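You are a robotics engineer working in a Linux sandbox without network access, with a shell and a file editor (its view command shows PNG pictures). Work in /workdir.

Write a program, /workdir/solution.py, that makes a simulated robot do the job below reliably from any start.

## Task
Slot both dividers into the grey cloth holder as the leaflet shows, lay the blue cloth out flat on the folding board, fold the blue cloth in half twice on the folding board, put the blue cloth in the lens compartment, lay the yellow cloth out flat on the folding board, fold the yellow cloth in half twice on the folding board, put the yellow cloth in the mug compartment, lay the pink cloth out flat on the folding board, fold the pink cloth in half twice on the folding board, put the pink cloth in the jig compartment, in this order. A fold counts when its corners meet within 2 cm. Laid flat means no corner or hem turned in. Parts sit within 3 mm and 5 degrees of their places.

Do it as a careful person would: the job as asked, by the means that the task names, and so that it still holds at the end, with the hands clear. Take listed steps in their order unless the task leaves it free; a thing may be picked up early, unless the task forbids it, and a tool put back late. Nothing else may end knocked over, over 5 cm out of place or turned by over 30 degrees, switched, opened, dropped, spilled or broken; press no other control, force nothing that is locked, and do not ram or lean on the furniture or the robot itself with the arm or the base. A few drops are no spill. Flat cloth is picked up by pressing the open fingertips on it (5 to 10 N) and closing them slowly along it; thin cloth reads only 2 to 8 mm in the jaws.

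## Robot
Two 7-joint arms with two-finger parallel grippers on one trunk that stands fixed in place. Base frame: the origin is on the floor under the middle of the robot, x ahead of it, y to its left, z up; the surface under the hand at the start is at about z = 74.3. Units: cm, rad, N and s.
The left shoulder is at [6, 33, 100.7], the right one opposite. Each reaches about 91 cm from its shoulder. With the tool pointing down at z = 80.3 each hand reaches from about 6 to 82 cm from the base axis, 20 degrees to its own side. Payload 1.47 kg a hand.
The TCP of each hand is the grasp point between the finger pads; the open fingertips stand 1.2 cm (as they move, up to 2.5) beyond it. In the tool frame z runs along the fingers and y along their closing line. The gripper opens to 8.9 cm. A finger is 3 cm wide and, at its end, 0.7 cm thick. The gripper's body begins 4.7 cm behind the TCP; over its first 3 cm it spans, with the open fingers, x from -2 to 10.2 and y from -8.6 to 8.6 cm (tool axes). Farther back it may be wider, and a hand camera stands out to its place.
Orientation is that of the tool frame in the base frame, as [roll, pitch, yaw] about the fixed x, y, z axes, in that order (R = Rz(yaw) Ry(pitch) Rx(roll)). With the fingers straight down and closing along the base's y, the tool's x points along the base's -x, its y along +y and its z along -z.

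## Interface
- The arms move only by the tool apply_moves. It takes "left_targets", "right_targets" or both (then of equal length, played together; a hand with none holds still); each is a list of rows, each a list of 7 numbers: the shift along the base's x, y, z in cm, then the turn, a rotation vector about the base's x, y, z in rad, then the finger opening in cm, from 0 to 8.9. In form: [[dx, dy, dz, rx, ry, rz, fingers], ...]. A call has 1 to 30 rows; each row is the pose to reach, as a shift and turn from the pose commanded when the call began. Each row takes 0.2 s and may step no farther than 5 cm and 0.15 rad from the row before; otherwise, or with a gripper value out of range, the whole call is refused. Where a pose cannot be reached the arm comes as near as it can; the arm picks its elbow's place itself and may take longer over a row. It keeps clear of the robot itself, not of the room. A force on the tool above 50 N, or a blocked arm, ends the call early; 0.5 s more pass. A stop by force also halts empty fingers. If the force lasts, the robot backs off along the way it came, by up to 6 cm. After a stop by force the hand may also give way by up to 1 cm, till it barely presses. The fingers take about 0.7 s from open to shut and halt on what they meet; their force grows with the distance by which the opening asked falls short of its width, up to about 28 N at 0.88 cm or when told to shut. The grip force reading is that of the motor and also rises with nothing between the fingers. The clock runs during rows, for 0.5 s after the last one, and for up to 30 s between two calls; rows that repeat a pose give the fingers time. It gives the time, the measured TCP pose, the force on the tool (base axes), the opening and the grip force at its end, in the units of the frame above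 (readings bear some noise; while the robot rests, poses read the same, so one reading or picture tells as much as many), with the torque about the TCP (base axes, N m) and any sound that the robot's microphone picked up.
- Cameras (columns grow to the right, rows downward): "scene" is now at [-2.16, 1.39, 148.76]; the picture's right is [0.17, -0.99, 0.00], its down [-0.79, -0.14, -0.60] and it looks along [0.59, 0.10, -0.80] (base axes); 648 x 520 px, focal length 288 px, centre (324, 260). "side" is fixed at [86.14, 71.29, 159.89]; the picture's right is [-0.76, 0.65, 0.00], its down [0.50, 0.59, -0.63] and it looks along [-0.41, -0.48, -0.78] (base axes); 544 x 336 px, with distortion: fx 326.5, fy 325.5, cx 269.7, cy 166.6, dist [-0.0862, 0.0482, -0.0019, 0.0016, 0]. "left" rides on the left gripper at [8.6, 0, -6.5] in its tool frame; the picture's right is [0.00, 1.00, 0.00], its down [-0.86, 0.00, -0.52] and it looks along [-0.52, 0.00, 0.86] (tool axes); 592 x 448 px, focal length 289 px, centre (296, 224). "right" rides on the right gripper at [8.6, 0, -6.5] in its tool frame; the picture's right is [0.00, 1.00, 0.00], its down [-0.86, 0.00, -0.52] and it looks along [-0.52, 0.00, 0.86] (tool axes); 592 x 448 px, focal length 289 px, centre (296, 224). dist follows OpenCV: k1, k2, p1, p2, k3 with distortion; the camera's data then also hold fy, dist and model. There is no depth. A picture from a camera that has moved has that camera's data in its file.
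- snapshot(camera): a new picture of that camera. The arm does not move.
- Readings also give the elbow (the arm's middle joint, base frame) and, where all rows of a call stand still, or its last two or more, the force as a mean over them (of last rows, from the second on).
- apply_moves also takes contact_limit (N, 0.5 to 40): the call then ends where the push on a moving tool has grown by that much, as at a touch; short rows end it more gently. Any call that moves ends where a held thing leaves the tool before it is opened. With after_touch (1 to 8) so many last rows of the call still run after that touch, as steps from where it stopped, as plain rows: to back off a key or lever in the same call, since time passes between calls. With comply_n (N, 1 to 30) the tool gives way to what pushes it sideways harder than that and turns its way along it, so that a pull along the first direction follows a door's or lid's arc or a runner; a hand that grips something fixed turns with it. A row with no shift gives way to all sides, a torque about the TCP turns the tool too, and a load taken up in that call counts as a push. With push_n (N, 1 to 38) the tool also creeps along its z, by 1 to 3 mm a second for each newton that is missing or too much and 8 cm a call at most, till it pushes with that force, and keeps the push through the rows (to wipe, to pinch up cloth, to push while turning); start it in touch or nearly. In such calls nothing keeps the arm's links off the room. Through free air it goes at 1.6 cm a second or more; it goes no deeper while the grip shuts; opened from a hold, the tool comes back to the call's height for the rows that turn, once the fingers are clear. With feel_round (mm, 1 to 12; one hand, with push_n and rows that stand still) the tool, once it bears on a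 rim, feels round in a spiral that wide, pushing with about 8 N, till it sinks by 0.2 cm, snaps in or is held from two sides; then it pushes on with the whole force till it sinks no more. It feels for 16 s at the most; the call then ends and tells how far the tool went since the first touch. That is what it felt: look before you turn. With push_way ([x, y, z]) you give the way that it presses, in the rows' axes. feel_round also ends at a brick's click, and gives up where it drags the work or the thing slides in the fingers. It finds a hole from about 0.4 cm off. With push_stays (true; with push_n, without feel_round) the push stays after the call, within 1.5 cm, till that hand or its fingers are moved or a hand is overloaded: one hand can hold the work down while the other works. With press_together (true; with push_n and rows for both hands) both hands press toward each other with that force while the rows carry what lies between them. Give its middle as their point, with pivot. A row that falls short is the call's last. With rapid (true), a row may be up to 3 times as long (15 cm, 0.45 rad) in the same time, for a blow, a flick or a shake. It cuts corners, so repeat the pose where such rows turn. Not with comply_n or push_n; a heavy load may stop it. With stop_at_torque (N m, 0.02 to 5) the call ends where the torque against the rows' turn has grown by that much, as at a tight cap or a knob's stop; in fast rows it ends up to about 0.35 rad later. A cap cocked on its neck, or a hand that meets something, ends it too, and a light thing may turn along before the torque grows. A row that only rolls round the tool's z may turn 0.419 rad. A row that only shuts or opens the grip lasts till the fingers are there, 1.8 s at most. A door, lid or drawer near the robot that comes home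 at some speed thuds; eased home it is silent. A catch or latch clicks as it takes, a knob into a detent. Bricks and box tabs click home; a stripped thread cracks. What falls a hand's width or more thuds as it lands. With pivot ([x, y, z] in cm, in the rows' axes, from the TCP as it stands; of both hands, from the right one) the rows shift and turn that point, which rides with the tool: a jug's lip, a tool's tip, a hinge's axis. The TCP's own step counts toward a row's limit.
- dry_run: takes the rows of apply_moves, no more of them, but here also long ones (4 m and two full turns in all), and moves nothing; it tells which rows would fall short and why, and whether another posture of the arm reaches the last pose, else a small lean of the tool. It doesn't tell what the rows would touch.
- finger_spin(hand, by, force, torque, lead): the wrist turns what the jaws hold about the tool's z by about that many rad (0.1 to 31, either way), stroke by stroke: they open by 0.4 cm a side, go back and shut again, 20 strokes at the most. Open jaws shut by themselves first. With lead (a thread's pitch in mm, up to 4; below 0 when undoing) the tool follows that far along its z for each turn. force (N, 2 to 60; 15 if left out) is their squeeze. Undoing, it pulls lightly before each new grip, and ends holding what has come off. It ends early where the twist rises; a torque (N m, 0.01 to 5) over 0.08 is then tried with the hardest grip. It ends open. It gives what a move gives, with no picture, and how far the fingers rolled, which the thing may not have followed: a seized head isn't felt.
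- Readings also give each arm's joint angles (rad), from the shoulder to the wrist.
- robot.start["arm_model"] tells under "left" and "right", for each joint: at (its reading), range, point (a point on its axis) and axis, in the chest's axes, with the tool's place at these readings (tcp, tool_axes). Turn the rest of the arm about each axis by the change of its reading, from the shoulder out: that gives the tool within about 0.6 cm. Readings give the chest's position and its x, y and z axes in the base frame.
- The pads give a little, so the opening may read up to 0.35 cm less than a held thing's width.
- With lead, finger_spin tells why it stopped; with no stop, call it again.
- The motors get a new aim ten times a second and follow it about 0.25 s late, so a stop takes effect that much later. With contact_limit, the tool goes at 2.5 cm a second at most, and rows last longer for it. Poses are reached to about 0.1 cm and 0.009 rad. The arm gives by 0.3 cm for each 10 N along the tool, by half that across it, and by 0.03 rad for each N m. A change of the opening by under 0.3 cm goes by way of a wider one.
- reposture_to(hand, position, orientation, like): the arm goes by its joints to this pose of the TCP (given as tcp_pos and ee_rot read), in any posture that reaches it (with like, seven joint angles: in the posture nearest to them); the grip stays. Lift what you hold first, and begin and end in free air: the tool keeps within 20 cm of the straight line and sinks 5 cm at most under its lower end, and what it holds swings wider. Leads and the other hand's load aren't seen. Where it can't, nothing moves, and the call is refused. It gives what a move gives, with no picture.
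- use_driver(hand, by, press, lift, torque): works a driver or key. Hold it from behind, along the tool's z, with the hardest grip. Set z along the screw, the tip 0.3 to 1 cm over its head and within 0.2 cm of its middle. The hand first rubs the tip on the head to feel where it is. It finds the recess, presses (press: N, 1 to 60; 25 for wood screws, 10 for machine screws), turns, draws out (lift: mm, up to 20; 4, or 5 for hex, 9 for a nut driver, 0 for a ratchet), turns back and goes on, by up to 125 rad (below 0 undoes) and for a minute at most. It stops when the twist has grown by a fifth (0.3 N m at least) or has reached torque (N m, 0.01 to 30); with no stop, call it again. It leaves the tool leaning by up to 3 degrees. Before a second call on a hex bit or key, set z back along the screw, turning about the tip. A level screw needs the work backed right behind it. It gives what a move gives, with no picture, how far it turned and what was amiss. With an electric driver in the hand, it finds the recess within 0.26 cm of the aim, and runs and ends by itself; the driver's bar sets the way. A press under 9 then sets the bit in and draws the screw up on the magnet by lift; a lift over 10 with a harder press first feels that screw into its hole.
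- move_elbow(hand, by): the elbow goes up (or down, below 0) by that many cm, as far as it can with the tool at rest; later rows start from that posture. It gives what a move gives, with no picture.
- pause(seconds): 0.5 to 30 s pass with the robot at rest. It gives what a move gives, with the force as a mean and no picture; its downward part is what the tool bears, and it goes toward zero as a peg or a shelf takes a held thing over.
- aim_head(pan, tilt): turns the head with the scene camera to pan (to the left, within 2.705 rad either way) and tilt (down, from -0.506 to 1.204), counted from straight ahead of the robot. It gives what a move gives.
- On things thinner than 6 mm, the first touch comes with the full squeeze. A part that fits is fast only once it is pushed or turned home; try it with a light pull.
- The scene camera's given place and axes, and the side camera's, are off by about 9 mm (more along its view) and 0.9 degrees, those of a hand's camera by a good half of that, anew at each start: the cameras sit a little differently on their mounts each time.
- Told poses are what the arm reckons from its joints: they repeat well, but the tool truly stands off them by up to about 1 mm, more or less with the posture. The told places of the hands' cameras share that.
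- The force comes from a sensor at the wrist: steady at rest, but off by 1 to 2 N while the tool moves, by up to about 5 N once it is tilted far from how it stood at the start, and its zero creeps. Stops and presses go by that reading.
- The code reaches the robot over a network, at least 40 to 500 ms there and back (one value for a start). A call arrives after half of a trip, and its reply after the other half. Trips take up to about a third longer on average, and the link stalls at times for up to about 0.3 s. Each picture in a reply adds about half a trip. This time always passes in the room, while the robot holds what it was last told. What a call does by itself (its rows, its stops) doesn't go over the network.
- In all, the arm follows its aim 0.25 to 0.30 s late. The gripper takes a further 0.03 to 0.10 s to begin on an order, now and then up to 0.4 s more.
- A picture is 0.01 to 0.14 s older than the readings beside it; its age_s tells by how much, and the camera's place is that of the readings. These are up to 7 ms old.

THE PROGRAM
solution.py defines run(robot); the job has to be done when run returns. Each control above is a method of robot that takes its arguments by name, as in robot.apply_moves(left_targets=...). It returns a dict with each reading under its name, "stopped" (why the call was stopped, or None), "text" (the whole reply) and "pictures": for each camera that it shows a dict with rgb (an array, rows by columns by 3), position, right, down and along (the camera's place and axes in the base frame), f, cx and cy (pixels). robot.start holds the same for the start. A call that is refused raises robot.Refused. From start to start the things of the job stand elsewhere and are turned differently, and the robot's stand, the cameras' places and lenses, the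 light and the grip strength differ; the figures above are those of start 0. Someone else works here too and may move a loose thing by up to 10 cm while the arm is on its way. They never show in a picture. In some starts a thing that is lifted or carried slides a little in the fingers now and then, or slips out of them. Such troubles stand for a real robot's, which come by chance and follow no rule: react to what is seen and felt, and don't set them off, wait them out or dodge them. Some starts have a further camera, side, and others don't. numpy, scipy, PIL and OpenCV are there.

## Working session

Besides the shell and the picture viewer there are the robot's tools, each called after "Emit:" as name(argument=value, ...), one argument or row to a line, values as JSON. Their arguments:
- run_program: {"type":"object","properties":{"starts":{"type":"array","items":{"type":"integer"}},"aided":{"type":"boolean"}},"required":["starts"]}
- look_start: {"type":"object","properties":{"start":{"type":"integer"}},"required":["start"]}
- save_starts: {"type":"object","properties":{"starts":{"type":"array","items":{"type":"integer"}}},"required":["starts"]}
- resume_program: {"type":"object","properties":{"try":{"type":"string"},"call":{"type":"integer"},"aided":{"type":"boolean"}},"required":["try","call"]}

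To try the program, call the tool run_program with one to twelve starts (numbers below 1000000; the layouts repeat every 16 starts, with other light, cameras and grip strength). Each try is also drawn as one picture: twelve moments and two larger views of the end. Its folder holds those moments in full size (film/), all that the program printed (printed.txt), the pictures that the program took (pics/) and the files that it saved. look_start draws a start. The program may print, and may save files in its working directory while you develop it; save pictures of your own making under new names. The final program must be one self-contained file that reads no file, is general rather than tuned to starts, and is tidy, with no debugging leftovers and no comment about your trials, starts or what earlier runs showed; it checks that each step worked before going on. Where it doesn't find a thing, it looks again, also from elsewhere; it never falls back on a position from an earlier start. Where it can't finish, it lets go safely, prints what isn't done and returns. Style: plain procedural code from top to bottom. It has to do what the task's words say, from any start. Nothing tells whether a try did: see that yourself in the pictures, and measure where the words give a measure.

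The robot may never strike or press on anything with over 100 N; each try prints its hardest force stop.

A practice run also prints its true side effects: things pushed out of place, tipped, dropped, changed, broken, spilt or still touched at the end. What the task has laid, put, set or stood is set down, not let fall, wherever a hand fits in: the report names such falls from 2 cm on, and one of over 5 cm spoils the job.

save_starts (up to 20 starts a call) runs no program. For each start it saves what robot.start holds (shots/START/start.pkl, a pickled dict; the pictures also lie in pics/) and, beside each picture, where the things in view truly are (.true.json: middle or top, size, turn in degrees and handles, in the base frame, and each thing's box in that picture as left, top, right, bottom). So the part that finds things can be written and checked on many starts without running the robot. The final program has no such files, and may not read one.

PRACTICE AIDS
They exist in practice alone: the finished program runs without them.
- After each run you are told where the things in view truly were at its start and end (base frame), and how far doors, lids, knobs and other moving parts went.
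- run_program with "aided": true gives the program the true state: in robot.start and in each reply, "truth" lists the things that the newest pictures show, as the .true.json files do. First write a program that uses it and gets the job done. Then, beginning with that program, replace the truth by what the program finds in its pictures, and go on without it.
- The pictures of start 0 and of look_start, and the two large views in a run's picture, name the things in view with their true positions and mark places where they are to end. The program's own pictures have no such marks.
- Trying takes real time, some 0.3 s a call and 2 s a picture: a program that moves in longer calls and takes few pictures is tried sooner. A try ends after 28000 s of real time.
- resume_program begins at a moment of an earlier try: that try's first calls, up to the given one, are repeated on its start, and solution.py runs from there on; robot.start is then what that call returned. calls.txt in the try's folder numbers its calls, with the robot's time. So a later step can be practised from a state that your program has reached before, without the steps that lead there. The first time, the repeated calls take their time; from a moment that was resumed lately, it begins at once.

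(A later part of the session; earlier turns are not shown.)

```bash
cd /workdir && cat src/50_cloth.py
```

```text
# ---------------------------------------------------------------- finding and gripping cloth

V = {"high": 0, "undo": 0, "rolls": (0.1, 0.07, 0.045, 0.02, 0, -0.03)}  #D


def on_board(job, xy):
    """Board coordinates of a point or of points."""
    return (np.asarray(xy)[..., :2] - job["board"][:2]) @ np.column_stack(
        [heading(job["board"][3]), heading(job["board"][3] + np.pi / 2)])


def board_point(job, x, y):
    return from_frame(job["board"], [x, y, 0])[:2]


def holder_gap(job, xy):
    """How far a point lies outside the holder."""
    return np.abs(into_frame(job["holder"], [*xy[:2], 0])[:2]).max() - HOLDER / 2


def ground(job, xy):
    """The height of the board or the table at a point."""
    return job["board"][2] if np.abs(on_board(job, xy)).max() < BOARD / 2 + 1 else job["table"]


def nearer_hand(job, xy):
    """The hand on whose side of the board a point lies; on the board, the one that reaches it better."""
    aside = on_board(job, xy)[1]
    if abs(aside) > BOARD / 2:
        return "left" if aside > 0 else "right"
    return min(HANDS, key=lambda h: abs(np.linalg.norm(xy[:2] - job["shoulder"][h][:2]) - 47))


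def seen_whole(view, outline, z):
    """True if neither the picture's border nor the open fingers cut the outline."""
    pixels = project(view, np.column_stack([outline, np.full(len(outline), z)]))
    aside, low = ((pixels - [view["cx"], view["cy"]]) / view["f"]).T
    return in_picture(view, pixels, 4).all() and not np.any((low > 0.13) & (np.abs(aside) > 0.3))


def find_cloth(job, colour, place=None, height=46.0, above=0.2):
    """The cloth's outline, from a close look at where it should be, or else wherever it is."""
    z = job["board"][2] + above

    def finder(view):
        return cloth_outline(view, colour, z)

    for _ in range(5):
        if place is None:
            park(job)
            outline = head_search(job, finder)
            if outline is None:
                outline = hand_search(job, finder, from_frame(job["board"], SEARCH_PLACES))
            if outline is None:
                break
        else:
            hand = nearer_hand(job, place)
            park(job, [OTHER[hand]])
            view = look_at(job, hand, [*place, z], height)
            untwist(job, hand)
            outline = finder(view)
            if outline is not None and seen_whole(view, outline, z):
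                others = (cloth_outline(view, other, z) for other in LABELS if other != colour)
                job["others"] = [other for other in others if other is not None]
                return outline
            height = min(height + 6, 58)
        place = None if outline is None else (outline.min(axis=0) + outline.max(axis=0)) / 2
    raise Unfinished("it is not to be seen")


def still_there(job, hand, colour, outline):
    """True if the cloth round the waiting hand lies as the outline says."""
    view = look(job, hand)
    q = job["pose"][hand]
    middle = q[:2] + heading(q[3])
    points = level_grid(middle - 6, middle + 6, job["board"][2] + 0.4, 1)
    share, seen = resample(view, cloth_share(view, colour), points)
    seen &= project(view, points)[..., 1] < view["cy"] + 0.1 * view["f"]
    depths = np.array([depth_in(outline, point) for point in points[seen]])
    return np.sum(((share[seen] > 0.5) != (depths > 0)) & (np.abs(depths) > 1.0)) < 5


def leaning_along(job, hand, q):
    """The pose, leaning as far as the arm needs, but so that both fingertips stay at one height."""
    way = heading(q[3]) * np.sign(np.cos(q[3] - azimuth(job, hand, q)))
    leant = [changed(q, lean=q[4:6] + lean * way) for lean in np.arange(0, 0.3, 0.03)]
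    return next((p for p in leant if stretch(job, hand, p) < ARM_LENGTH - 1.2), None)


def reaching(job, hand, q):
    leant = leaning_along(job, hand, q)
    return within_reach(job, hand, q) if leant is None else leant


def work_fingers(job, hand, openings, drift, force):
    """Go through these openings while pressing down; the hand shifts by the drift for each cm that they grow."""
    rows = [[*(w - job["opening"][hand]) * np.append(drift, 0), 0, 0, 0, w] for w in openings]
    send(job, {hand: rows}, push_n=force, push_way=DOWN)


def holds_cloth(job, hands):
    return all(0.02 < job["reply"][h + "_opening"] < 2.2 for h in hands)


def hover(job, grips):
    """Bring the open hands over their grips."""
    return move(job, {h: reaching(job, h, changed(q, by=(0, 0, 10))) for h, q in grips.items()}, hold=1)


def pinch(job, hand, grip, drift):
    """Press the open fingers on the cloth and shut them. True if they then hold some."""
    above = 4.5 if holder_gap(job, grip) > 2 else 8
    if not move(job, {hand: changed(reaching(job, hand, grip), by=(0, 0, above))}):
        return False
    touch_down(job, hand, grip[2] - 1.0, step=0.4)
    work_fingers(job, hand, [grip[6]] * 3 + list(np.arange(grip[6] - 0.5, -0.1, -0.5)), drift, 5.5)
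    return holds_cloth(job, [hand])


def holding_pose(job, hand, xy, z, yaw, lean):
    """The shut pose whose lowest point is at this height."""
    q = reaching(job, hand, pose(xy, z, yaw, lean))
    return changed(q, by=(0, 0, np.abs(tool_axes(q)[2, :2]) @ (FINGER / 2, 0.7)))


def let_cloth_go(job, hands, opening=4.5):
    """Open the fingers just clear of what is under them and take the hands up."""
    rise(job, hands, job["board"][2] + 0.8)
    move(job, {h: changed(commanded(job, h), opening=max(opening, job["opening"][h])) for h in hands}, hold=3)
    clear_cloth(job, hands)


def clear_cloth(job, hands):
    rise(job, hands, job["board"][2] + 5, step=1.5)
    rise(job, hands, job["board"][2] + 11)


def slide(job, ways):
    """Press the fingertips on the cloth at their first poses and slide it along through the others."""
    ways = {h: [reaching(job, h, q) for q in way] for h, way in ways.items()}
    park(job, [h for h in HANDS if h not in ways])
    if hover(job, {h: way[0] for h, way in ways.items()}) and move(
            job, {h: changed(way[0], by=(0, 0, 2.5)) for h, way in ways.items()}):
        for hand, way in ways.items():
            touch_down(job, hand, way[0][2] - 1.8, force=4, step=0.4)
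        ways = {h: [changed(q, z=job["pose"][h][2]) for q in way[:1] * 3 + way] for h, way in ways.items()}
        move(job, ways, step=1.0, turn=0.1, hold=1, push_n=6, push_way=DOWN)
    clear_cloth(job, ways)


def shove(job, point, along, goal, turn):
    """Slide and turn the cloth under one hand, with its open fingertips one behind the other along a direction."""
    hand = nearer_hand(job, goal)
    yaw = wrapped(along + np.pi / 2, azimuth(job, hand, goal) - turn / 2, np.pi)
    first = pose(point, job["board"][2], yaw, opening=8.5)
    slide(job, {hand: [first, changed(first, xy=goal, yaw=yaw + turn)]})


def room_on(job, outline, direction):
    """How far one can go from the middle of the cloth while staying well on it and on the board."""
    middle = middle_of(outline)
    return next(r for r in np.arange(0, BOARD, 0.5) if depth_in(outline, middle + r * direction) < 2.5
                or np.abs(on_board(job, middle + r * direction)).max() > BOARD / 2 - 1.5)


def swivel(job, outline, turn):
    """Turn the cloth and bring it to the middle of the board, under both hands if there is room for them."""
    farthest = ((outline - middle_of(outline)) @ heading(job["board"][3] - turn)).max()
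    centre, parts = board_point(job, min(CLOTH / 2 - farthest, 0), 0), int(abs(turn) / 1.9) + 1
    turn /= parts
    for _ in range(parts):
        middle = middle_of(outline)
        yaws = job["board"][3] - turn / 2 + (0.95 - abs(turn) / 2) * np.linspace(-1, 1, 7)
        yaw = max(yaws, key=lambda a: sum(room_on(job, outline, outer_side(h, a)) for h in HANDS))
        room = {h: min(room_on(job, outline, outer_side(h, yaw)), 12) for h in HANDS}
        if sum(room.values()) < HANDS_APART + 2:
            shove(job, middle, yaw + np.pi / 2, centre, turn)
        else:
            slide(job, {h: [pose(middle + t * (centre - middle) + room[h] * outer_side(h, yaw + t * turn),
                                 job["board"][2], yaw + t * turn) for t in np.linspace(0, 1, 13)] for h in HANDS})
        outline = centre + (outline - middle) @ np.array([heading(turn), heading(turn + np.pi / 2)])


# ---------------------------------------------------------------- laying a cloth out

def grab(job, hand, outline, point):
    """Pinch a crumpled cloth just inside a corner of its outline. True if it is held."""
    around = outline[np.linalg.norm(outline - point, axis=1) < 7].mean(axis=0)
    inward = bearing(0.8 * around + 0.2 * middle_of(outline) - point)
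    xy = point + 3.6 * heading(inward)
    grip = pose(xy, ground(job, xy), wrapped(inward + np.pi / 2, azimuth(job, hand, xy), np.pi), opening=4.0)
    park(job, [OTHER[hand]])
    if hover(job, {hand: grip}) and pinch(job, hand, grip, (0, 0)):
        mark(job, DBG["colour"], "pinched")  #D
        return True
    let_cloth_go(job, [hand])
    return False


def drag(job, hand, way, turn):
    """Pull the held cloth along points (x, y, height) of the board, turning the hand, and smooth the pinch out."""
    yaws = job["pose"][hand][3] + turn * np.minimum(np.linspace(0, 1.5, len(way)), 1)
    points = from_frame(job["board"], way)
    if move(job, {hand: [reaching(job, hand, pose(p, p[2], yaw)) for p, yaw in zip(points, yaws)]}, step=2.2):
        closing = outer_side(hand, yaws[-1])
        touch_down(job, hand, job["table"] - 0.3)
        work_fingers(job, hand, [0.7] * 3 + list(np.arange(0.7, 5, 0.35)) + [4.5],
                     closing * np.sign(closing @ (points[-1] - points[-2])[:2]) / 2, 5)
    let_cloth_go(job, [hand])


def apart_from_others(job, point):
    """How far a point is from the other cloths, including what may be hidden of them."""
    return min((-depth_in(cv2.convexHull(o.astype(np.float32)), point) for o in job["others"]), default=99.0)


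def leading_point(job, outline, towards, attempt):
    """A point of the outline by which to pull the cloth that way: a corner if there is one, away from other cloths."""
    middle = middle_of(outline)
    choice = [(c["place"], c["flaw"]) for c in corners_of(outline)] + [(point, 1.7) for point in outline[::25]]
    costs = [flaw - 2.5 * unit(point - middle) @ unit(towards) + max(9 - apart_from_others(job, point), 0) / 2
             for point, flaw in choice]
    return choice[np.argsort(costs)[attempt // 2 % 3]][0]


def fetch_cloth(job, outline, attempt):
    """Drag a cloth from the table on to the board, which also pulls it open."""
    middle = middle_of(outline)
    hand = nearer_hand(job, middle)
    side = SIDE[hand]
    point = leading_point(job, outline, heading(job["board"][3] - side * 2.0), attempt)
    if grab(job, hand, outline, point):
        x, y = on_board(job, job["pose"][hand])
        way = [(x, y - side, 1.2), (min(x, 6), min(y * side - 3, 18) * side, 1.2), (7, 10 * side, 1.2),
               (7, 4 * side, 1.2), (-1, -4 * side, 1.2), (-7.5, -10.5 * side, 1.1)]
        drag(job, hand, way, wrapped(job["board"][3] - side * 2.36 - bearing(point - middle)))


def pull_open(job, outline, attempt):
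    """Draw a corner of a bunched cloth out as far as the board allows, having made room for that."""
    middle = middle_of(outline)
    point = leading_point(job, outline, heading(2.4 * attempt), 0)
    way = on_board(job, point) - on_board(job, middle)
    end = 12 * way / np.abs(way).max()
    shift = board_point(job, *-0.45 * end) - middle
    shove(job, middle, bearing(point - middle), middle + shift, 0)
    hand = nearer_hand(job, job["board"])
    if grab(job, hand, outline + shift, point + shift):
        start = on_board(job, job["pose"][hand])
        drag(job, hand, [(*start, 2), (*(start + end) / 2, 3), (*end, 1.2)], 0)


def wall_gap(job, xy):
    """How far a point is from the holder's walls and from the dividers that are in it."""
    local = np.abs(into_frame(job["holder"], [*xy[:2], 0])[:2])
    return max(holder_gap(job, xy), min(*local[:job["slotted"]], *HOLDER / 2 - local))


def lift_out(job, outline):
    """Pinch a cloth that lies in or on the holder, clear of the walls, and lay it on the board without turning it."""
    middle = middle_of(outline)
    choice = [middle + share * (point - middle) for share in (0, 0.3, 0.6) for point in outline[::40]]
    xy = max(choice, key=lambda p: min(wall_gap(job, p), 6) + min(depth_in(outline, p), 2.5))
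    hand = nearer_hand(job, xy)
    yaw = max(job["holder"][3] + np.array([0, np.pi / 2]),
              key=lambda a: min(wall_gap(job, xy + 3 * outer_side(h, a)) for h in HANDS))
    grip = pose(xy, ground(job, xy), wrapped(yaw, azimuth(job, hand, xy), np.pi), opening=4.5)
    park(job, [OTHER[hand]])
    if hover(job, {hand: grip}) and pinch(job, hand, grip, (0, 0)):
        mark(job, DBG["colour"], "pinched")  #D
        x, y = on_board(job, xy)
        drag(job, hand, [(x, y, HANG + 3), (0, 0, HANG + 3), (0, 0, 8), (0, -3 * np.sign(y), 1.5)], 0)
    else:
        let_cloth_go(job, [hand])


def hook(job, hand, point, inward):
    """Pin the cloth with one finger and sweep the other in over its edge, lower each time. True once it catches a layer."""
    xy = point + 1.4 * heading(inward)
    grip = pose(xy, ground(job, xy), wrapped(inward + np.pi / 2, azimuth(job, hand, xy), np.pi), opening=5.6)
    park(job, [OTHER[hand]])
    hover(job, {hand: grip})
    for roll in V["rolls"]:
        if pinch(job, hand, changed(grip, lean=-roll * heading(inward)), -heading(inward) / 2):
            V["roll"] = roll; mark(job, DBG["colour"], "hooked")  #D
            return True
        rise(job, [hand], grip[2] + 3)
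    clear_cloth(job, [hand])
    return False


def point_on_side(outline, side, share):
    a, b = edge_towards(quadrangle(outline), side)[:2]
    return outline[np.linalg.norm(outline - (a + share * (b - a)), axis=1).argmin()]


def peel(job, colour, side, share=0.5, slant=0.0):
    """Open a fold: make room, hook the top layer at a share of one side and turn it back across the cloth."""
    outline = find_cloth(job, colour, job["board"][:2])
    mark(job, colour, "peel")  #D
    middle, way = middle_of(outline), heading(side + slant - job["board"][3])
    end = -12.5 * way / np.abs(way).max()
    shift = (board_point(job, *-end) - point_on_side(outline, side, share)) @ heading(side + slant)
    shove(job, middle, side + np.pi / 2, board_point(job, *(on_board(job, middle) @ way + shift) * way), 0)
    outline = find_cloth(job, colour, job["board"][:2])
    hand = nearer_hand(job, job["board"])
    if hook(job, hand, point_on_side(outline, side, share), side + np.pi):
        start = on_board(job, job["pose"][hand])
        height = V["high"] or np.linalg.norm(end - start) / 3
        drag(job, hand, [(*start + t * (end - start), z) for t, z in ((0.02, 2), (0.3, height), (0.6, height), (1, 1.3))], 0)


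def hem_grips(job, ends):
    """Both hands' grips at the ends of a hem, and how far apart they are once shut.

    The fingers close along the hem, or aslant as far as it takes to keep the hands apart."""
    span, inward = np.linalg.norm(ends[1] - ends[0]), bearing(ends[1] - ends[0]) + np.pi / 2
    along = np.clip((span - HANDS_APART) / 2, INSET, BITE)
    across = np.sqrt(BITE ** 2 + INSET ** 2 - along ** 2)
    slant = np.pi / 2 * (BITE - along) / (BITE - INSET)
    grips = {}
    for hand, corner in zip(("right", "left"), ends):
        yaw = wrapped(inward + np.pi, job["board"][3]) + SIDE[hand] * slant
        xy = corner + across * heading(inward) + along * heading(inward + SIDE[hand] * np.pi / 2)
        grips[hand] = pose(xy + 2 * outer_side(hand, yaw), ground(job, xy), yaw, opening=4.0)
    return grips, span - 2 * along


def outer_side(hand, yaw):
    """The direction from the inner finger to the outer one, of a hand that holds a hem."""
    return heading(yaw + SIDE[hand] * np.pi / 2)


def take_hem(job, colour, outline, grips):
    """Pinch the cloth with each hand, the inner finger staying put. Unless both hold it, it is let go."""
    if not (hover(job, grips) and all(still_there(job, h, colour, outline) for h in HANDS)):
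        return False
    for hand, grip in grips.items():
        for _ in range(2):
            if pinch(job, hand, grip, outer_side(hand, grip[3]) / 2):
                break
            rise(job, [hand], grip[2] + 5.5)
    if holds_cloth(job, HANDS):
        mark(job, colour, "pinched")  #D
        return True
    let_cloth_go(job, HANDS)
    return False


def draw_out(job, apart, course, lean=0.0):
    """Lift the hem that the hands hold, set it square across the board and take it along a course of (x, height)."""
    outward = np.mean([job["pose"][h][3] for h in HANDS])
    rising = min(job["pose"][h][2] for h in HANDS) < job["board"][2] + 10
    ways = {}
    for hand in HANDS:
        q = job["pose"][hand]
        points = from_frame(job["board"], [(x, SIDE[hand] * apart / 2, z) for x, z in course])
        way = [changed(q, by=-6 * heading(outward), z=job["board"][2] + 12)] if rising else []
        way += [pose(p, p[2], q[3] + job["board"][3] - outward, lean * heading(job["board"][3])) for p in points]
        ways[hand] = [reaching(job, hand, p) for p in way]
    if not move(job, ways, step=2.2):
        move(job, {h: ways[h][-1:] for h in HANDS}, step=2.2)


def shake(job):
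    """Swing the cloth that hangs from both hands to and fro, so that its creases fall open."""
    rows = [[*x * heading(job["board"][3]), 0, 0, 0, 0, 0] for x in (3, 6, 0, -6, 0, 6, 0, -6, 0, 4, 0, -2, 0, 0, 0, 0)]
    mark(job, DBG["colour"], "hang")  #D
    send(job, {h: rows for h in HANDS}, rapid=True)
    mark(job, DBG["colour"], "shaken")  #D


def pull_pleat(job, hand, first):
    """Open the fingers on the cloth, the inner one staying put, and ease off so that it doesn't snap back."""
    openings = [first] * 3 + list(np.arange(first, 4.65, 0.35)) + [4.6, 4.2]
    work_fingers(job, hand, openings, outer_side(hand, job["pose"][hand][3]) / 2, 3)


def steer_hem(job, middle, yaw, apart, course):
    """Take the held hem near its place, by stages of (slack, distance before the place, height, step)."""
    for slack, back, height, step in course:
        places = {h: middle + (apart - slack) / 2 * outer_side(h, yaw) - back * heading(yaw) for h in HANDS}
        yaws = {h: job["pose"][h][3] + yaw - np.mean([job["pose"][g][3] for g in HANDS]) for h in HANDS}
        move(job, {h: holding_pose(job, h, places[h], job["board"][2] + height, yaws[h], -0.03 * outer_side(h, yaws[h]))
                   for h in HANDS}, step=step)
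        mark(job, DBG["colour"], "steer %.1f %.1f" % (slack, back))  #D


def lay_hem(job, middle, yaw, apart, height):
    """Set the pinches down with their flaps trailing outward. In turn one hand pins the cloth, the other flattens it."""
    steer_hem(job, middle, yaw, apart, [(0, 0.3, height + 1.4, 0.9), (1.6, 0, height + 0.5, 0.4), (0, 0, height + 0.35, 0.4)])
    mark(job, DBG["colour"], "held")  #D
    for hand in HANDS:
        touch_down(job, hand, job["table"] - 0.3)
    for first, hand in itertools.product((0.7, 2.4), HANDS):
        set_fingers(job, [OTHER[hand]], job["opening"][OTHER[hand]], 3, push_n=9, push_way=DOWN, push_stays=True)
        if job["opening"][hand] > first:
            lifted = changed(job["pose"][hand], by=(0, 0, 1.6))
            closer = changed(lifted, by=(first - lifted[6]) / 2 * outer_side(hand, lifted[3]), opening=first)
            move(job, {hand: [lifted, lifted, closer, closer, changed(closer, by=(0, 0, -1.3))]}, step=0.8)
            touch_down(job, hand, job["table"] - 0.3, force=2)
        pull_pleat(job, hand, first)
        mark(job, DBG["colour"], "pull %s %d" % (hand, first))  #D
    mark(job, DBG["colour"], "open")  #D
    clear_cloth(job, HANDS)


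def spread(job, apart):
    """Shake the held cloth out, wipe its lower end up over the table's edge and draw it out flat over the board."""
    front, end = job["front"], CLOTH / 2 - 3
    room = min(np.linalg.norm(board_point(job, front, 0) - job["shoulder"][h][:2]) - 12.5 for h in HANDS)
    behind = front - np.clip(room, 0, 5)
    draw_out(job, apart, [(-8, HANG + 5)])
    shake(job)
    draw_out(job, apart, [(behind, HANG + 4), (behind, HANG), (behind + 2, HANG - 8)], -0.2)
    draw_out(job, apart, [(front + 7, HANG - 8), (front + 13, HANG - 6), (end - 5, 6), (end - 1.5, 2.5)])
    lay_hem(job, board_point(job, end, 0), job["board"][3], apart, 0)


def turn_to_far_side(job, edge):
    """The turn of the cloth that would make this edge its far one."""
    return wrapped(job["board"][3] + np.pi / 2 - bearing(edge["ends"][1] - edge["ends"][0]))


def in_both_hands_reach(job, edge):
    corners = on_board(job, edge["ends"])
    return (abs(turn_to_far_side(job, edge)) < 0.75 and np.abs(corners[:, 0]).max() < BOARD / 2 + 1
            and min(apart_from_others(job, corner) for corner in edge["ends"]) > 2
            and min(holder_gap(job, corner) for corner in edge["ends"]) > 3)


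def lay_out(job, colour, place):
    """Work on the cloth till it lies flat and square on the board. Its outline then."""
    spreads = turns = near_misses = stalls = widest = 0
    for attempt in range(60):
        outline = find_cloth(job, colour, place)
        place, middle, area = job["board"][:2], middle_of(outline), area_of(outline) / CLOTH ** 2
        flat = lies_flat(outline, np.clip(near_misses / 6 - 0.3, 0, 1))
        near_misses += lies_flat(outline, 1)
        if area > min(widest + 0.04, 0.8):
            widest, stalls = area, 0
        favour = 3 if flat else 0.3 * turns if turns else (0.2, 0.1, -1)[min(spreads, 2)]
        edge = min(edges_of(outline), default=None,
                   key=lambda e: e["flaw"] + 0.05 * abs(turn_to_far_side(job, e)) - favour * in_both_hands_reach(job, e))
        if holder_gap(job, middle) <= 2:
            mark(job, colour, "unfold")  #D
            lift_out(job, outline)
        elif np.abs(on_board(job, middle)).max() > BOARD / 2:
            mark(job, colour, "fetch")  #D
            fetch_cloth(job, outline, attempt)
        elif stalls > 2 or fills(outline, (CLOTH, CLOTH / 2), 3.2):
            peel(job, colour, job["board"][3])
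            widest = spreads = turns = 0
        elif edge is None or turns > 2:
            mark(job, colour, "pull")  #D
            pull_open(job, outline, attempt)
            stalls, turns = stalls + 1, 0
        elif not in_both_hands_reach(job, edge) or flat and np.abs(on_board(job, outline)).max() > BOARD / 2:
            mark(job, colour, "turn%.1f" % turn_to_far_side(job, edge))  #D
            swivel(job, outline, turn_to_far_side(job, edge))
            spreads, turns = 0, turns + 1
        elif flat:
            mark(job, colour, "end")  #D
            return outline
        else:
            mark(job, colour, "spread")  #D
            grips, apart = hem_grips(job, edge["ends"])
            if take_hem(job, colour, outline, grips):
                spread(job, apart + edge["length"] - edge["span"] - 0.4)
            spreads, stalls, turns = spreads + 1, stalls + 1, 0
    raise Unfinished("it would not lie flat")
```

```bash
cd /workdir && cat src/45_outline.py
```

```text
# ---------------------------------------------------------------- the shape of a cloth

def cross(a, b):
    return a[..., 0] * b[..., 1] - a[..., 1] * b[..., 0]


def area_of(outline):
    return cross(outline, np.roll(outline, -1, axis=0)).sum() / 2


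def depth_in(outline, point):
    """How far a point lies inside an outline; below zero outside."""
    return cv2.pointPolygonTest(outline.astype(np.float32), (float(point[0]), float(point[1])), True)


def cloth_share(view, colour):
    """Per pixel, the part of it that is covered by something of the cloth's colour."""
    sure = colourfulness(view, colour) > (0.45 if colour == "yellow" else 0.25)
    sure = cv2.morphologyEx(sure.astype(np.uint8), cv2.MORPH_OPEN, np.ones((3, 3)))
    tint = cv2.GaussianBlur(view["rgb"].astype(np.float32), (0, 0), 0.6) @ np.float32(TINTS[colour])
    inner, outer = cv2.erode(sure, np.ones((5, 5))), 1 - cv2.dilate(sure, np.ones((7, 7)))
    high, low = (cv2.GaussianBlur(tint * part, (0, 0), 2.5) / (cv2.GaussianBlur(np.float32(part), (0, 0), 2.5) + 1e-4)
                 for part in (inner, outer))
    share = np.clip((tint - low) / np.maximum(high - low, 12), 0, 1)
    return np.where(inner | outer, inner, share).astype(np.float32)


def evenly_spaced(outline):
    """The outline, smoothed, running anticlockwise, with a point every millimetre."""
    outline = gaussian_filter1d(outline[::int(np.sign(area_of(outline)))], 1.5, axis=0, mode="wrap")
    closed = np.vstack([outline, outline[:1]])
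    run = np.append(0, np.cumsum(np.linalg.norm(np.diff(closed, axis=0), axis=1)))
    return np.transpose([np.interp(np.arange(0, run[-1], 0.1), run, c) for c in closed.T])


def cloth_outline(view, colour, z):
    """The outline of the cloth as if it lay at this height, or None. Labels and table legs are too slim for it."""
    share = cloth_share(view, colour)
    points = level_grid((5, -110), (110, 100), z, 2)
    covered = (resample(view, share, points)[0] > 0.5).astype(np.uint8)
    depth = cv2.distanceTransform(covered, cv2.DIST_L2, 5) / 2
    if depth.max() < 3.3:
        return None
    parts = cv2.connectedComponents(covered)[1]
    rough = points[(parts == parts.flat[depth.argmax()]) & (depth > 2.2), :2]
    fine = level_grid(rough.min(axis=0) - 8, rough.max(axis=0) + 8, z, 10)
    outline = patches(resample(view, share, fine)[0] > 0.5, 0)[0]
    return evenly_spaced(fine[outline[:, 1], outline[:, 0], :2])


def fitted_line(points):
    """A point on the best line through these points, its direction along them, and their scatter."""
    middle = points.mean(axis=0)
    way = np.linalg.svd(points - middle, full_matrices=False)[2][0]
    way *= np.sign((points[-1] - points[0]) @ way)
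    return middle, way, np.std(cross(points - middle, way))


def stretch_of(outline, first, last):
    return outline.take(range(first, last if last > first else last + len(outline)), axis=0, mode="wrap")


def corners_of(outline):
    """The outline's corners in turn. Their flaw is 0 if sharp and square, and about 1 if doubtful."""
    before, after = outline - np.roll(outline, 25, axis=0), np.roll(outline, -25, axis=0) - outline
    bend = gaussian_filter1d(np.arctan2(cross(before, after), (before * after).sum(axis=1)), 2, mode="wrap")
    found = []
    for i in np.flatnonzero((bend > 0.5) & (bend == maximum_filter1d(bend, 51, mode="wrap"))):
        a, into, rough_a = fitted_line(stretch_of(outline, i - 55, i - 10))
        b, out, rough_b = fitted_line(stretch_of(outline, i + 10, i + 55))
        place = a + into * cross(b - a, out) / max(cross(into, out), 0.3)
        blunt = np.linalg.norm(stretch_of(outline, i - 15, i + 15) - place, axis=1).min()
        askew = np.arctan2(cross(into, out), into @ out) - np.pi / 2
        flaw = np.linalg.norm([askew / 0.6, blunt / 1.2, rough_a / 0.35, rough_b / 0.35])
        found.append({"index": i, "place": place if blunt < 0.7 else outline[i], "flaw": min(flaw, 1.5)})
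    return found


def edges_of(outline):
    """The long stretches between two corners, with a flaw that is low for a whole edge of the cloth."""
    found = []
    for first, last in itertools.permutations(corners_of(outline), 2):
        chord = last["place"] - first["place"]
        between = stretch_of(outline, first["index"], last["index"])
        bulge = np.abs(cross(between - first["place"], unit(chord))).max()
        spare = np.linalg.norm(chord) - CLOTH
        misfit = spare / 1.5 if spare > 0 else min(-spare / 5, 0.7 - spare / 15)
        if HANDS_APART + 3 < np.linalg.norm(chord) and bulge < 6:
            found.append({"ends": (first["place"], last["place"]), "span": np.linalg.norm(chord),
                          "length": min(max(len(between) / 10, CLOTH + spare), CLOTH + spare + 2, CLOTH),
                          "flaw": np.linalg.norm([first["flaw"], last["flaw"], bulge / 3, misfit])})
    return found


def quadrangle(outline):
    """The four-sided figure that fits an outline: its corners, anticlockwise."""
    box = cv2.boxPoints(cv2.minAreaRect(outline.astype(np.float32)))
    ends = sorted(np.linalg.norm(outline - corner, axis=1).argmin() for corner in box)
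    sides = [stretch_of(outline, first, last) for first, last in zip(ends, np.roll(ends, -1))]
    found = []
    for before, after in zip(sides[-1:] + sides[:-1], sides):
        (a, into, _), (b, out, _) = fitted_line(before[-70:][:62]), fitted_line(after[:70][-62:])
        found.append(a + into * cross(b - a, out) / max(cross(into, out), 0.3))
    return np.array(found)


def edge_towards(figure, direction):
    """The figure's corners, beginning with the two of the side that faces a direction."""
    middles = (figure + np.roll(figure, -1, axis=0)) / 2 - figure.mean(axis=0)
    return np.roll(figure, -np.argmax([unit(middle) @ heading(direction) for middle in middles]), axis=0)


def side_lengths(figure):
    return np.linalg.norm(np.roll(figure, -1, axis=0) - figure, axis=1)


def fills(outline, sides, slack):
    """True if the outline is that of a rectangle with these two sides, or one that is shorter by up to the slack."""
    figure = quadrangle(outline)
    missing = max(-depth_in(outline, corner) for corner in figure)
    spare = np.sort(side_lengths(figure)) - np.repeat(sorted(sides), 2)
    return (area_of(outline) > np.prod(np.subtract(sides, 0.58 * slack)) and missing < slack / 2
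            and -slack < spare.min() and spare.max() < slack / 2)


def lies_flat(outline, leeway=0.0):
    """True if the outline is that of the whole cloth, with no corner or hem turned in."""
    box = cv2.boxPoints(cv2.minAreaRect(outline.astype(np.float32)))
    diagonals = [unit(corner - box.mean(axis=0)) for corner in box]
    tips = np.array([outline[(outline @ way).argmax()] for way in diagonals])
    blunt = max(np.ptp(cross(outline[(tip - outline) @ way < 1], way)) for tip, way in zip(tips, diagonals))
    return (area_of(outline) > (0.925 - 0.02 * leeway) * CLOTH ** 2 and blunt < 3.4 + 0.6 * leeway
            and side_lengths(tips).min() > CLOTH - 2.1 - 0.7 * leeway)
```

```bash
cd /workdir && cat t12.py && cat exp/dbg.py exp/c3.py exp/e25.py exp/nodiv.py && cat u.py && cat ed.py
```

```text
from zs import *
P=dict(thr=0.012,noise=1.5,lev=0.72,arm=3.0)
def layer_tips(view, colour, corner, outward):
    points = level_grid(corner[:2] - 7, corner[:2] + 7, corner[2], 15)
    share = cloth_share(view, colour)
    light = resample(view, np.log(view["rgb"].astype(np.float32).max(axis=2) + 5), points)[0]
    covered = resample(view, share, points)[0] > 0.5
    inner = cv2.erode(covered.astype(np.uint8), np.ones((7, 7))) > 0
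    detail = cv2.GaussianBlur(light, (0, 0), 1.2) - cv2.GaussianBlur(light, (0, 0), 3.5)
    slopes = np.dstack(np.gradient(detail)[::-1])
    slopes /= max(P['thr'], P['noise'] * 1.48*np.median(np.abs(slopes[inner])))
    P['n']=1.48*np.median(np.abs(np.dstack(np.gradient(detail)[::-1])[inner]))
    slopes[~inner] = 8 * np.dstack(np.gradient(cv2.GaussianBlur(np.float32(covered), (0, 0), 1.2))[::-1])[~inner]
    arms = np.zeros((2, *light.shape))
    for arm, side in zip(arms, (1, -1)):
        for angle in outward + side * np.pi / 4 + np.linspace(-0.4, 0.4, 13):
            line = np.zeros((101, 101), np.float32)
            cv2.line(line, (50, 50), np.int32(50.5 + 15*P['arm'] * heading(angle + side * np.pi / 2)), 1)
            np.maximum(arm, cv2.filter2D(np.clip(-slopes @ heading(angle), 0, 1), -1, line / line.sum()), out=arm)
    P['arms']=arms
    return points[(arms.min(axis=0) > P['lev']) & (np.linalg.norm(points-corner,axis=2)<4.5), :2]
def cases(runs,stage):
    for name,c,p,K in samples(runs,stage):
        z=74.3+(0.4 if stage=='F1' else 0.7)
        o=cloth_outline(p,c,z)
        if o is None: continue
        F=quadrangle(o)
        for G in ([K[:2],K[2:]] if stage=='F1' else [K]):
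            if D(G)>6: continue
            j=np.linalg.norm(F-G[:,:2].mean(0),axis=1).argmin()
            yield name,c,p,G,np.append(F[j],z),bearing(unit(F[j]-F[j-1])+unit(F[j]-F[(j+1)%4]))
def show(name,c,p,G,corner,out,k=19,half=5):
    T=layer_tips(p,c,corner,out); est=D(T[::max(1,len(T)//300)]) if len(T) else -1
    mid=corner[:2]-1.5*heading(out)
    pts=level_grid(mid-half,mid+half,corner[2],k); im=resample(p,p['rgb'].astype(np.float32),pts)[0]; mask=resample(p,cloth_share(p,c),pts)[0]>0.5
    g=im.mean(axis=2); med=np.median(g[mask])
    im=np.clip(np.where(mask[...,None],np.clip((g/med-1)*2.5+1,0.2,2)[...,None]*np.array([130,130,130]),[60,90,60]),0,255).astype(np.uint8)
    for q in T:
        u=((q-mid+half)*k).round().astype(int)
        if u.min()>=0 and u.max()<len(im): im[u[1],u[0]]=(0,200,255)
    for q in G:
        u=(on_level(p,project(p,q),corner[2])[:2]-mid+half)*k; cv2.circle(im,tuple(int(x) for x in u.round()),2,(255,0,0),-1)
    return D(G),est,label(label(up(im),f"{name} {P['n']:.4f}"),f"{D(G):.1f} est {est:.1f}",30)
if __name__=='__main__':
    for a in sys.argv[3:]: P[a.split('=')[0]]=float(a.split('=')[1])
    R=sorted((show(*x) for x in cases([int(a) for a in sys.argv[1].split(',')],sys.argv[2])),key=lambda r:-r[0])
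    print(' '.join(f'{a:.1f}/{b:.1f}' for a,b,_ in R)); mont([r[2] for r in R[:40]],'view/a.png',8,1)
import time, pickle, builtins
def log(*a):
    with open("log.txt", "a") as f: f.write(" ".join(map(str, a)) + "\n")
def rnd(a, n=2): return np.round(np.asarray(a, float), n).tolist()
DBG = {"n": 0, "truth": None, "calls": 0}
_send = send
def send(job, rows, **options):
    import inspect
    t = time.time()
    r = _send(job, rows, **options)
    DBG["truth"] = r.get("truth") or DBG["truth"]; DBG["calls"] += 1
    who = ">".join([f.function for f in inspect.stack(0)[1:5] if f.function not in ("move", "g", "<module>", "_run_code", "_run_module_as_main")][:2][::-1])
    s = f"  #{DBG['calls']} [{who}] t={r['time']}"
    for h in rows:
        s += f" | {h[0]} {rnd(job['pose'][h][:6])} F={r[h+'_wrist_force']} o={r[h+'_opening']} g={r[h+'_grasp_force']}"
        if DBG.get("joints"): s += f" T={r[h+'_ft_torque']} j={rnd(r[h+'_joint angles'])}"
    extra = [l[:170] for l in r["text"].split("\n") if not l.startswith(("time", "stops so far", "left_", "right_", "chest", "head pan", "left joints", "right joints"))]
    extra = ["TOUCH" if "changed by as much as was asked" in e else "!! " + e for e in extra]
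    log(s, *extra)
    if DBG.get('show'): show(DBG['show'])
    return r
_photo = photo
def photo(job, camera):
    r = job["robot"].snapshot(camera=camera); DBG["calls"] += 1
    p = dict(r["pictures"][camera], camera=camera)
    DBG["truth"] = r.get("truth") or DBG["truth"]
    DBG["n"] += 1
    p["id"] = DBG["n"]
    d = dict(p, truth=r.get("truth"), mount={h: m.copy() for h, m in job["mount"].items()}, pose={h: q.copy() for h, q in job["pose"].items()}, tag=DBG.get("tag"),
             known={k: job[k] for k in ("board", "holder", "shoulder", "tint") if k in job})
    d["rgb"] = cv2.imencode(".png", p["rgb"])[1]
    pickle.dump(d, open(f"p{DBG['n']:03d}.pkl", "wb"))
    log(f"  #{DBG['calls']} photo p{DBG['n']:03d} {camera} {DBG.get('tag')}")
    return p
def truth(name):
    T = DBG["truth"]
    for t in (T["things"] if isinstance(T, dict) else T or []):
        if t["name"] == name: return t
def show(name):
    t = truth(name)
    log("   TRUTH", name, None if t is None else {k: t[k] for k in t if k not in ("name", "box", "size")})
def short(r):
    if isinstance(r, np.ndarray): return rnd(r) if r.size < 20 else r.shape
    if isinstance(r, (float, np.floating)): return round(float(r), 2)
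    if isinstance(r, np.bool_): return bool(r)
    if isinstance(r, (tuple, list)): return [short(x) for x in r[:6]]
    if isinstance(r, dict): return "view" if "rgb" in r else "job" if "robot" in r else {k: short(x) for k, x in r.items()}
    return r
def traced(*names):
    for name in names:
        def wrap(f, name):
            def g(*a, **k):
                old = DBG.get("tag"); DBG["tag"] = name
                try: r = f(*a, **k)
                finally: DBG["tag"] = old
                log("@" + name, *[x for x in a if isinstance(x, str)], "->", str(short(r)).replace(",", "").replace("'", "")[:300]); return r
            return g
        globals()[name] = wrap(globals()[name], name)
def layout():
    return int(np.argmin(np.linalg.norm(np.array([[50.0, 13.5, 42.8, 45.5], [50.0, -1.5, 42.3, 26.6], [40.0, -21.5, 33.3, 11.3], [50.0, 13.5, 42.8, 45.9], [45.0, -6.5, 35.3, 20.9], [45.0, 3.5, 35.7, 30.3], [50.0, 3.5, 42.0, 37.3], [45.0, -1.5, 37.6, 30.0], [45.0, 3.5, 39.4, 35.0], [45.0, 3.5, 37.0, 34.0], [45.0, 3.5, 38.0, 36.1], [45.0, 3.5, 36.4, 34.9], [50.0, 13.5, 40.8, 45.5], [40.0, -31.5, 34.0, 3.1], [50.0, 8.5, 44.8, 41.0], [55.0, 3.5, 50.0, 34.2]]) - (truth("folding board")["top"][:2] + truth("blue cloth")["centre"][:2]), axis=1)))
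import os, json
START = int(os.getcwd().split("start")[-1].split("_")[0]) if "start" in os.getcwd() else 0
def mark(job, c, tag):
    t = truth(c + " cloth")
    if t is None: return
    with open("marks.jsonl", "a") as f:
        f.write(json.dumps(dict(start=START, c=c, round=DBG.get("round", 0), call=DBG["calls"], pic=DBG["n"], stage=DBG.get("stage"), tag=tag, K=rnd(np.array(t["own_corners"]) - job["board"][:3]), open=t["lies_open"], top=round(t["top_z"] - 74.3, 1),
            hands={h: rnd(job["pose"][h][:3] - job["board"][:3]) + [job["reply"][h + "_opening"]] for h in HANDS}, V=V, t=job["reply"]["time"])) + "\n")
def snap(job, hands, tag):
    old = DBG.get("tag"); DBG["tag"] = "z " + tag
    for h in hands: photo(job, h)
    DBG["tag"] = old
def stage(name, c):
    DBG["stage"] = name; DBG["colour"] = c; DBG["tag"] = name + " " + c
def closeup(job, hand, c, xy, tag):
    old = DBG.get("tag"); DBG["tag"] = "c " + tag + " " + c
    look_at(job, hand, [*xy, job["board"][2]], 19)
    DBG["tag"] = old
def corners(c): return np.array(truth(c + " cloth")["own_corners"])[:, :2]
STARTS = [160, 161, 162, 164, 165, 166, 167, 169, 170, 173, 174, 175]
END = 1400
def variants(job, colour, n):
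    j = STARTS.index(START)
    V.update(force=[("F1", "F2", "S"), ("F2", "F1", "S"), ("S", "F1", "F2")][j % 3][n % 3], undo=(j + n // 2) % 4)
_find_cloth = find_cloth
def find_cloth(job, *a):
    if job["reply"]["time"] > END: raise Unfinished("time")
    return _find_cloth(job, *a)
def slot_divider(job, colour): pass
from st import *
# u.py N : story of each round
for name,L,t in rounds(sys.argv[1]):
    s=name+' '
    i=idx(t) if ('L','end') in t else None
    for m in L:
        g,st=m['tag'],m['stage']; o=min(99,int(100*m['open'])); K=m['K']
        if re.match('fetch|pull$|turn|spread|unfold',g): s+=g[0]+'%d'%o
        elif g=='peel': s+=' P%d'%o
        elif g=='hooked': s+='[%.2f %.2f]'%(m['V']['roll'],min(h[3] for h in m['hands'].values()))
        elif g=='end' and st=='L': s+=' flat%d'%o
        elif g=='end' and st=='F1': K=K[i]; s+=' F1 %.1f %.1f'%(D(K[:2]),D(K[2:]))
        elif g=='end': s+=' %s %.1f'%(st,D(K))+(' (%.1f)'%D(K,3) if st=='S' else '')
    print(s,'@%d'%L[-1]['t'],*[L[-1]['V'].get(k) for k in sys.argv[2:]])
import re,glob
def sub(name, new):
    for path in glob.glob('/workdir/src/*.py'):
        s=open(path).read()
        m=re.search(r'^def '+name+r'\(.*?(?=^def |^# -----|\Z)', s, re.S|re.M)
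        if m:
            open(path,'w').write(s[:m.start()]+(new.strip('\n')+'\n\n\n' if new.strip() else '')+s[m.end():]); return
    raise KeyError(name)
def rep(old, new):
    hits=[p for p in glob.glob('/workdir/src/*.py') for _ in range(open(p).read().count(old))]
    assert len(hits)==1,(old,hits)
    s=open(hits[0]).read(); open(hits[0],'w').write(s.replace(old,new))
```

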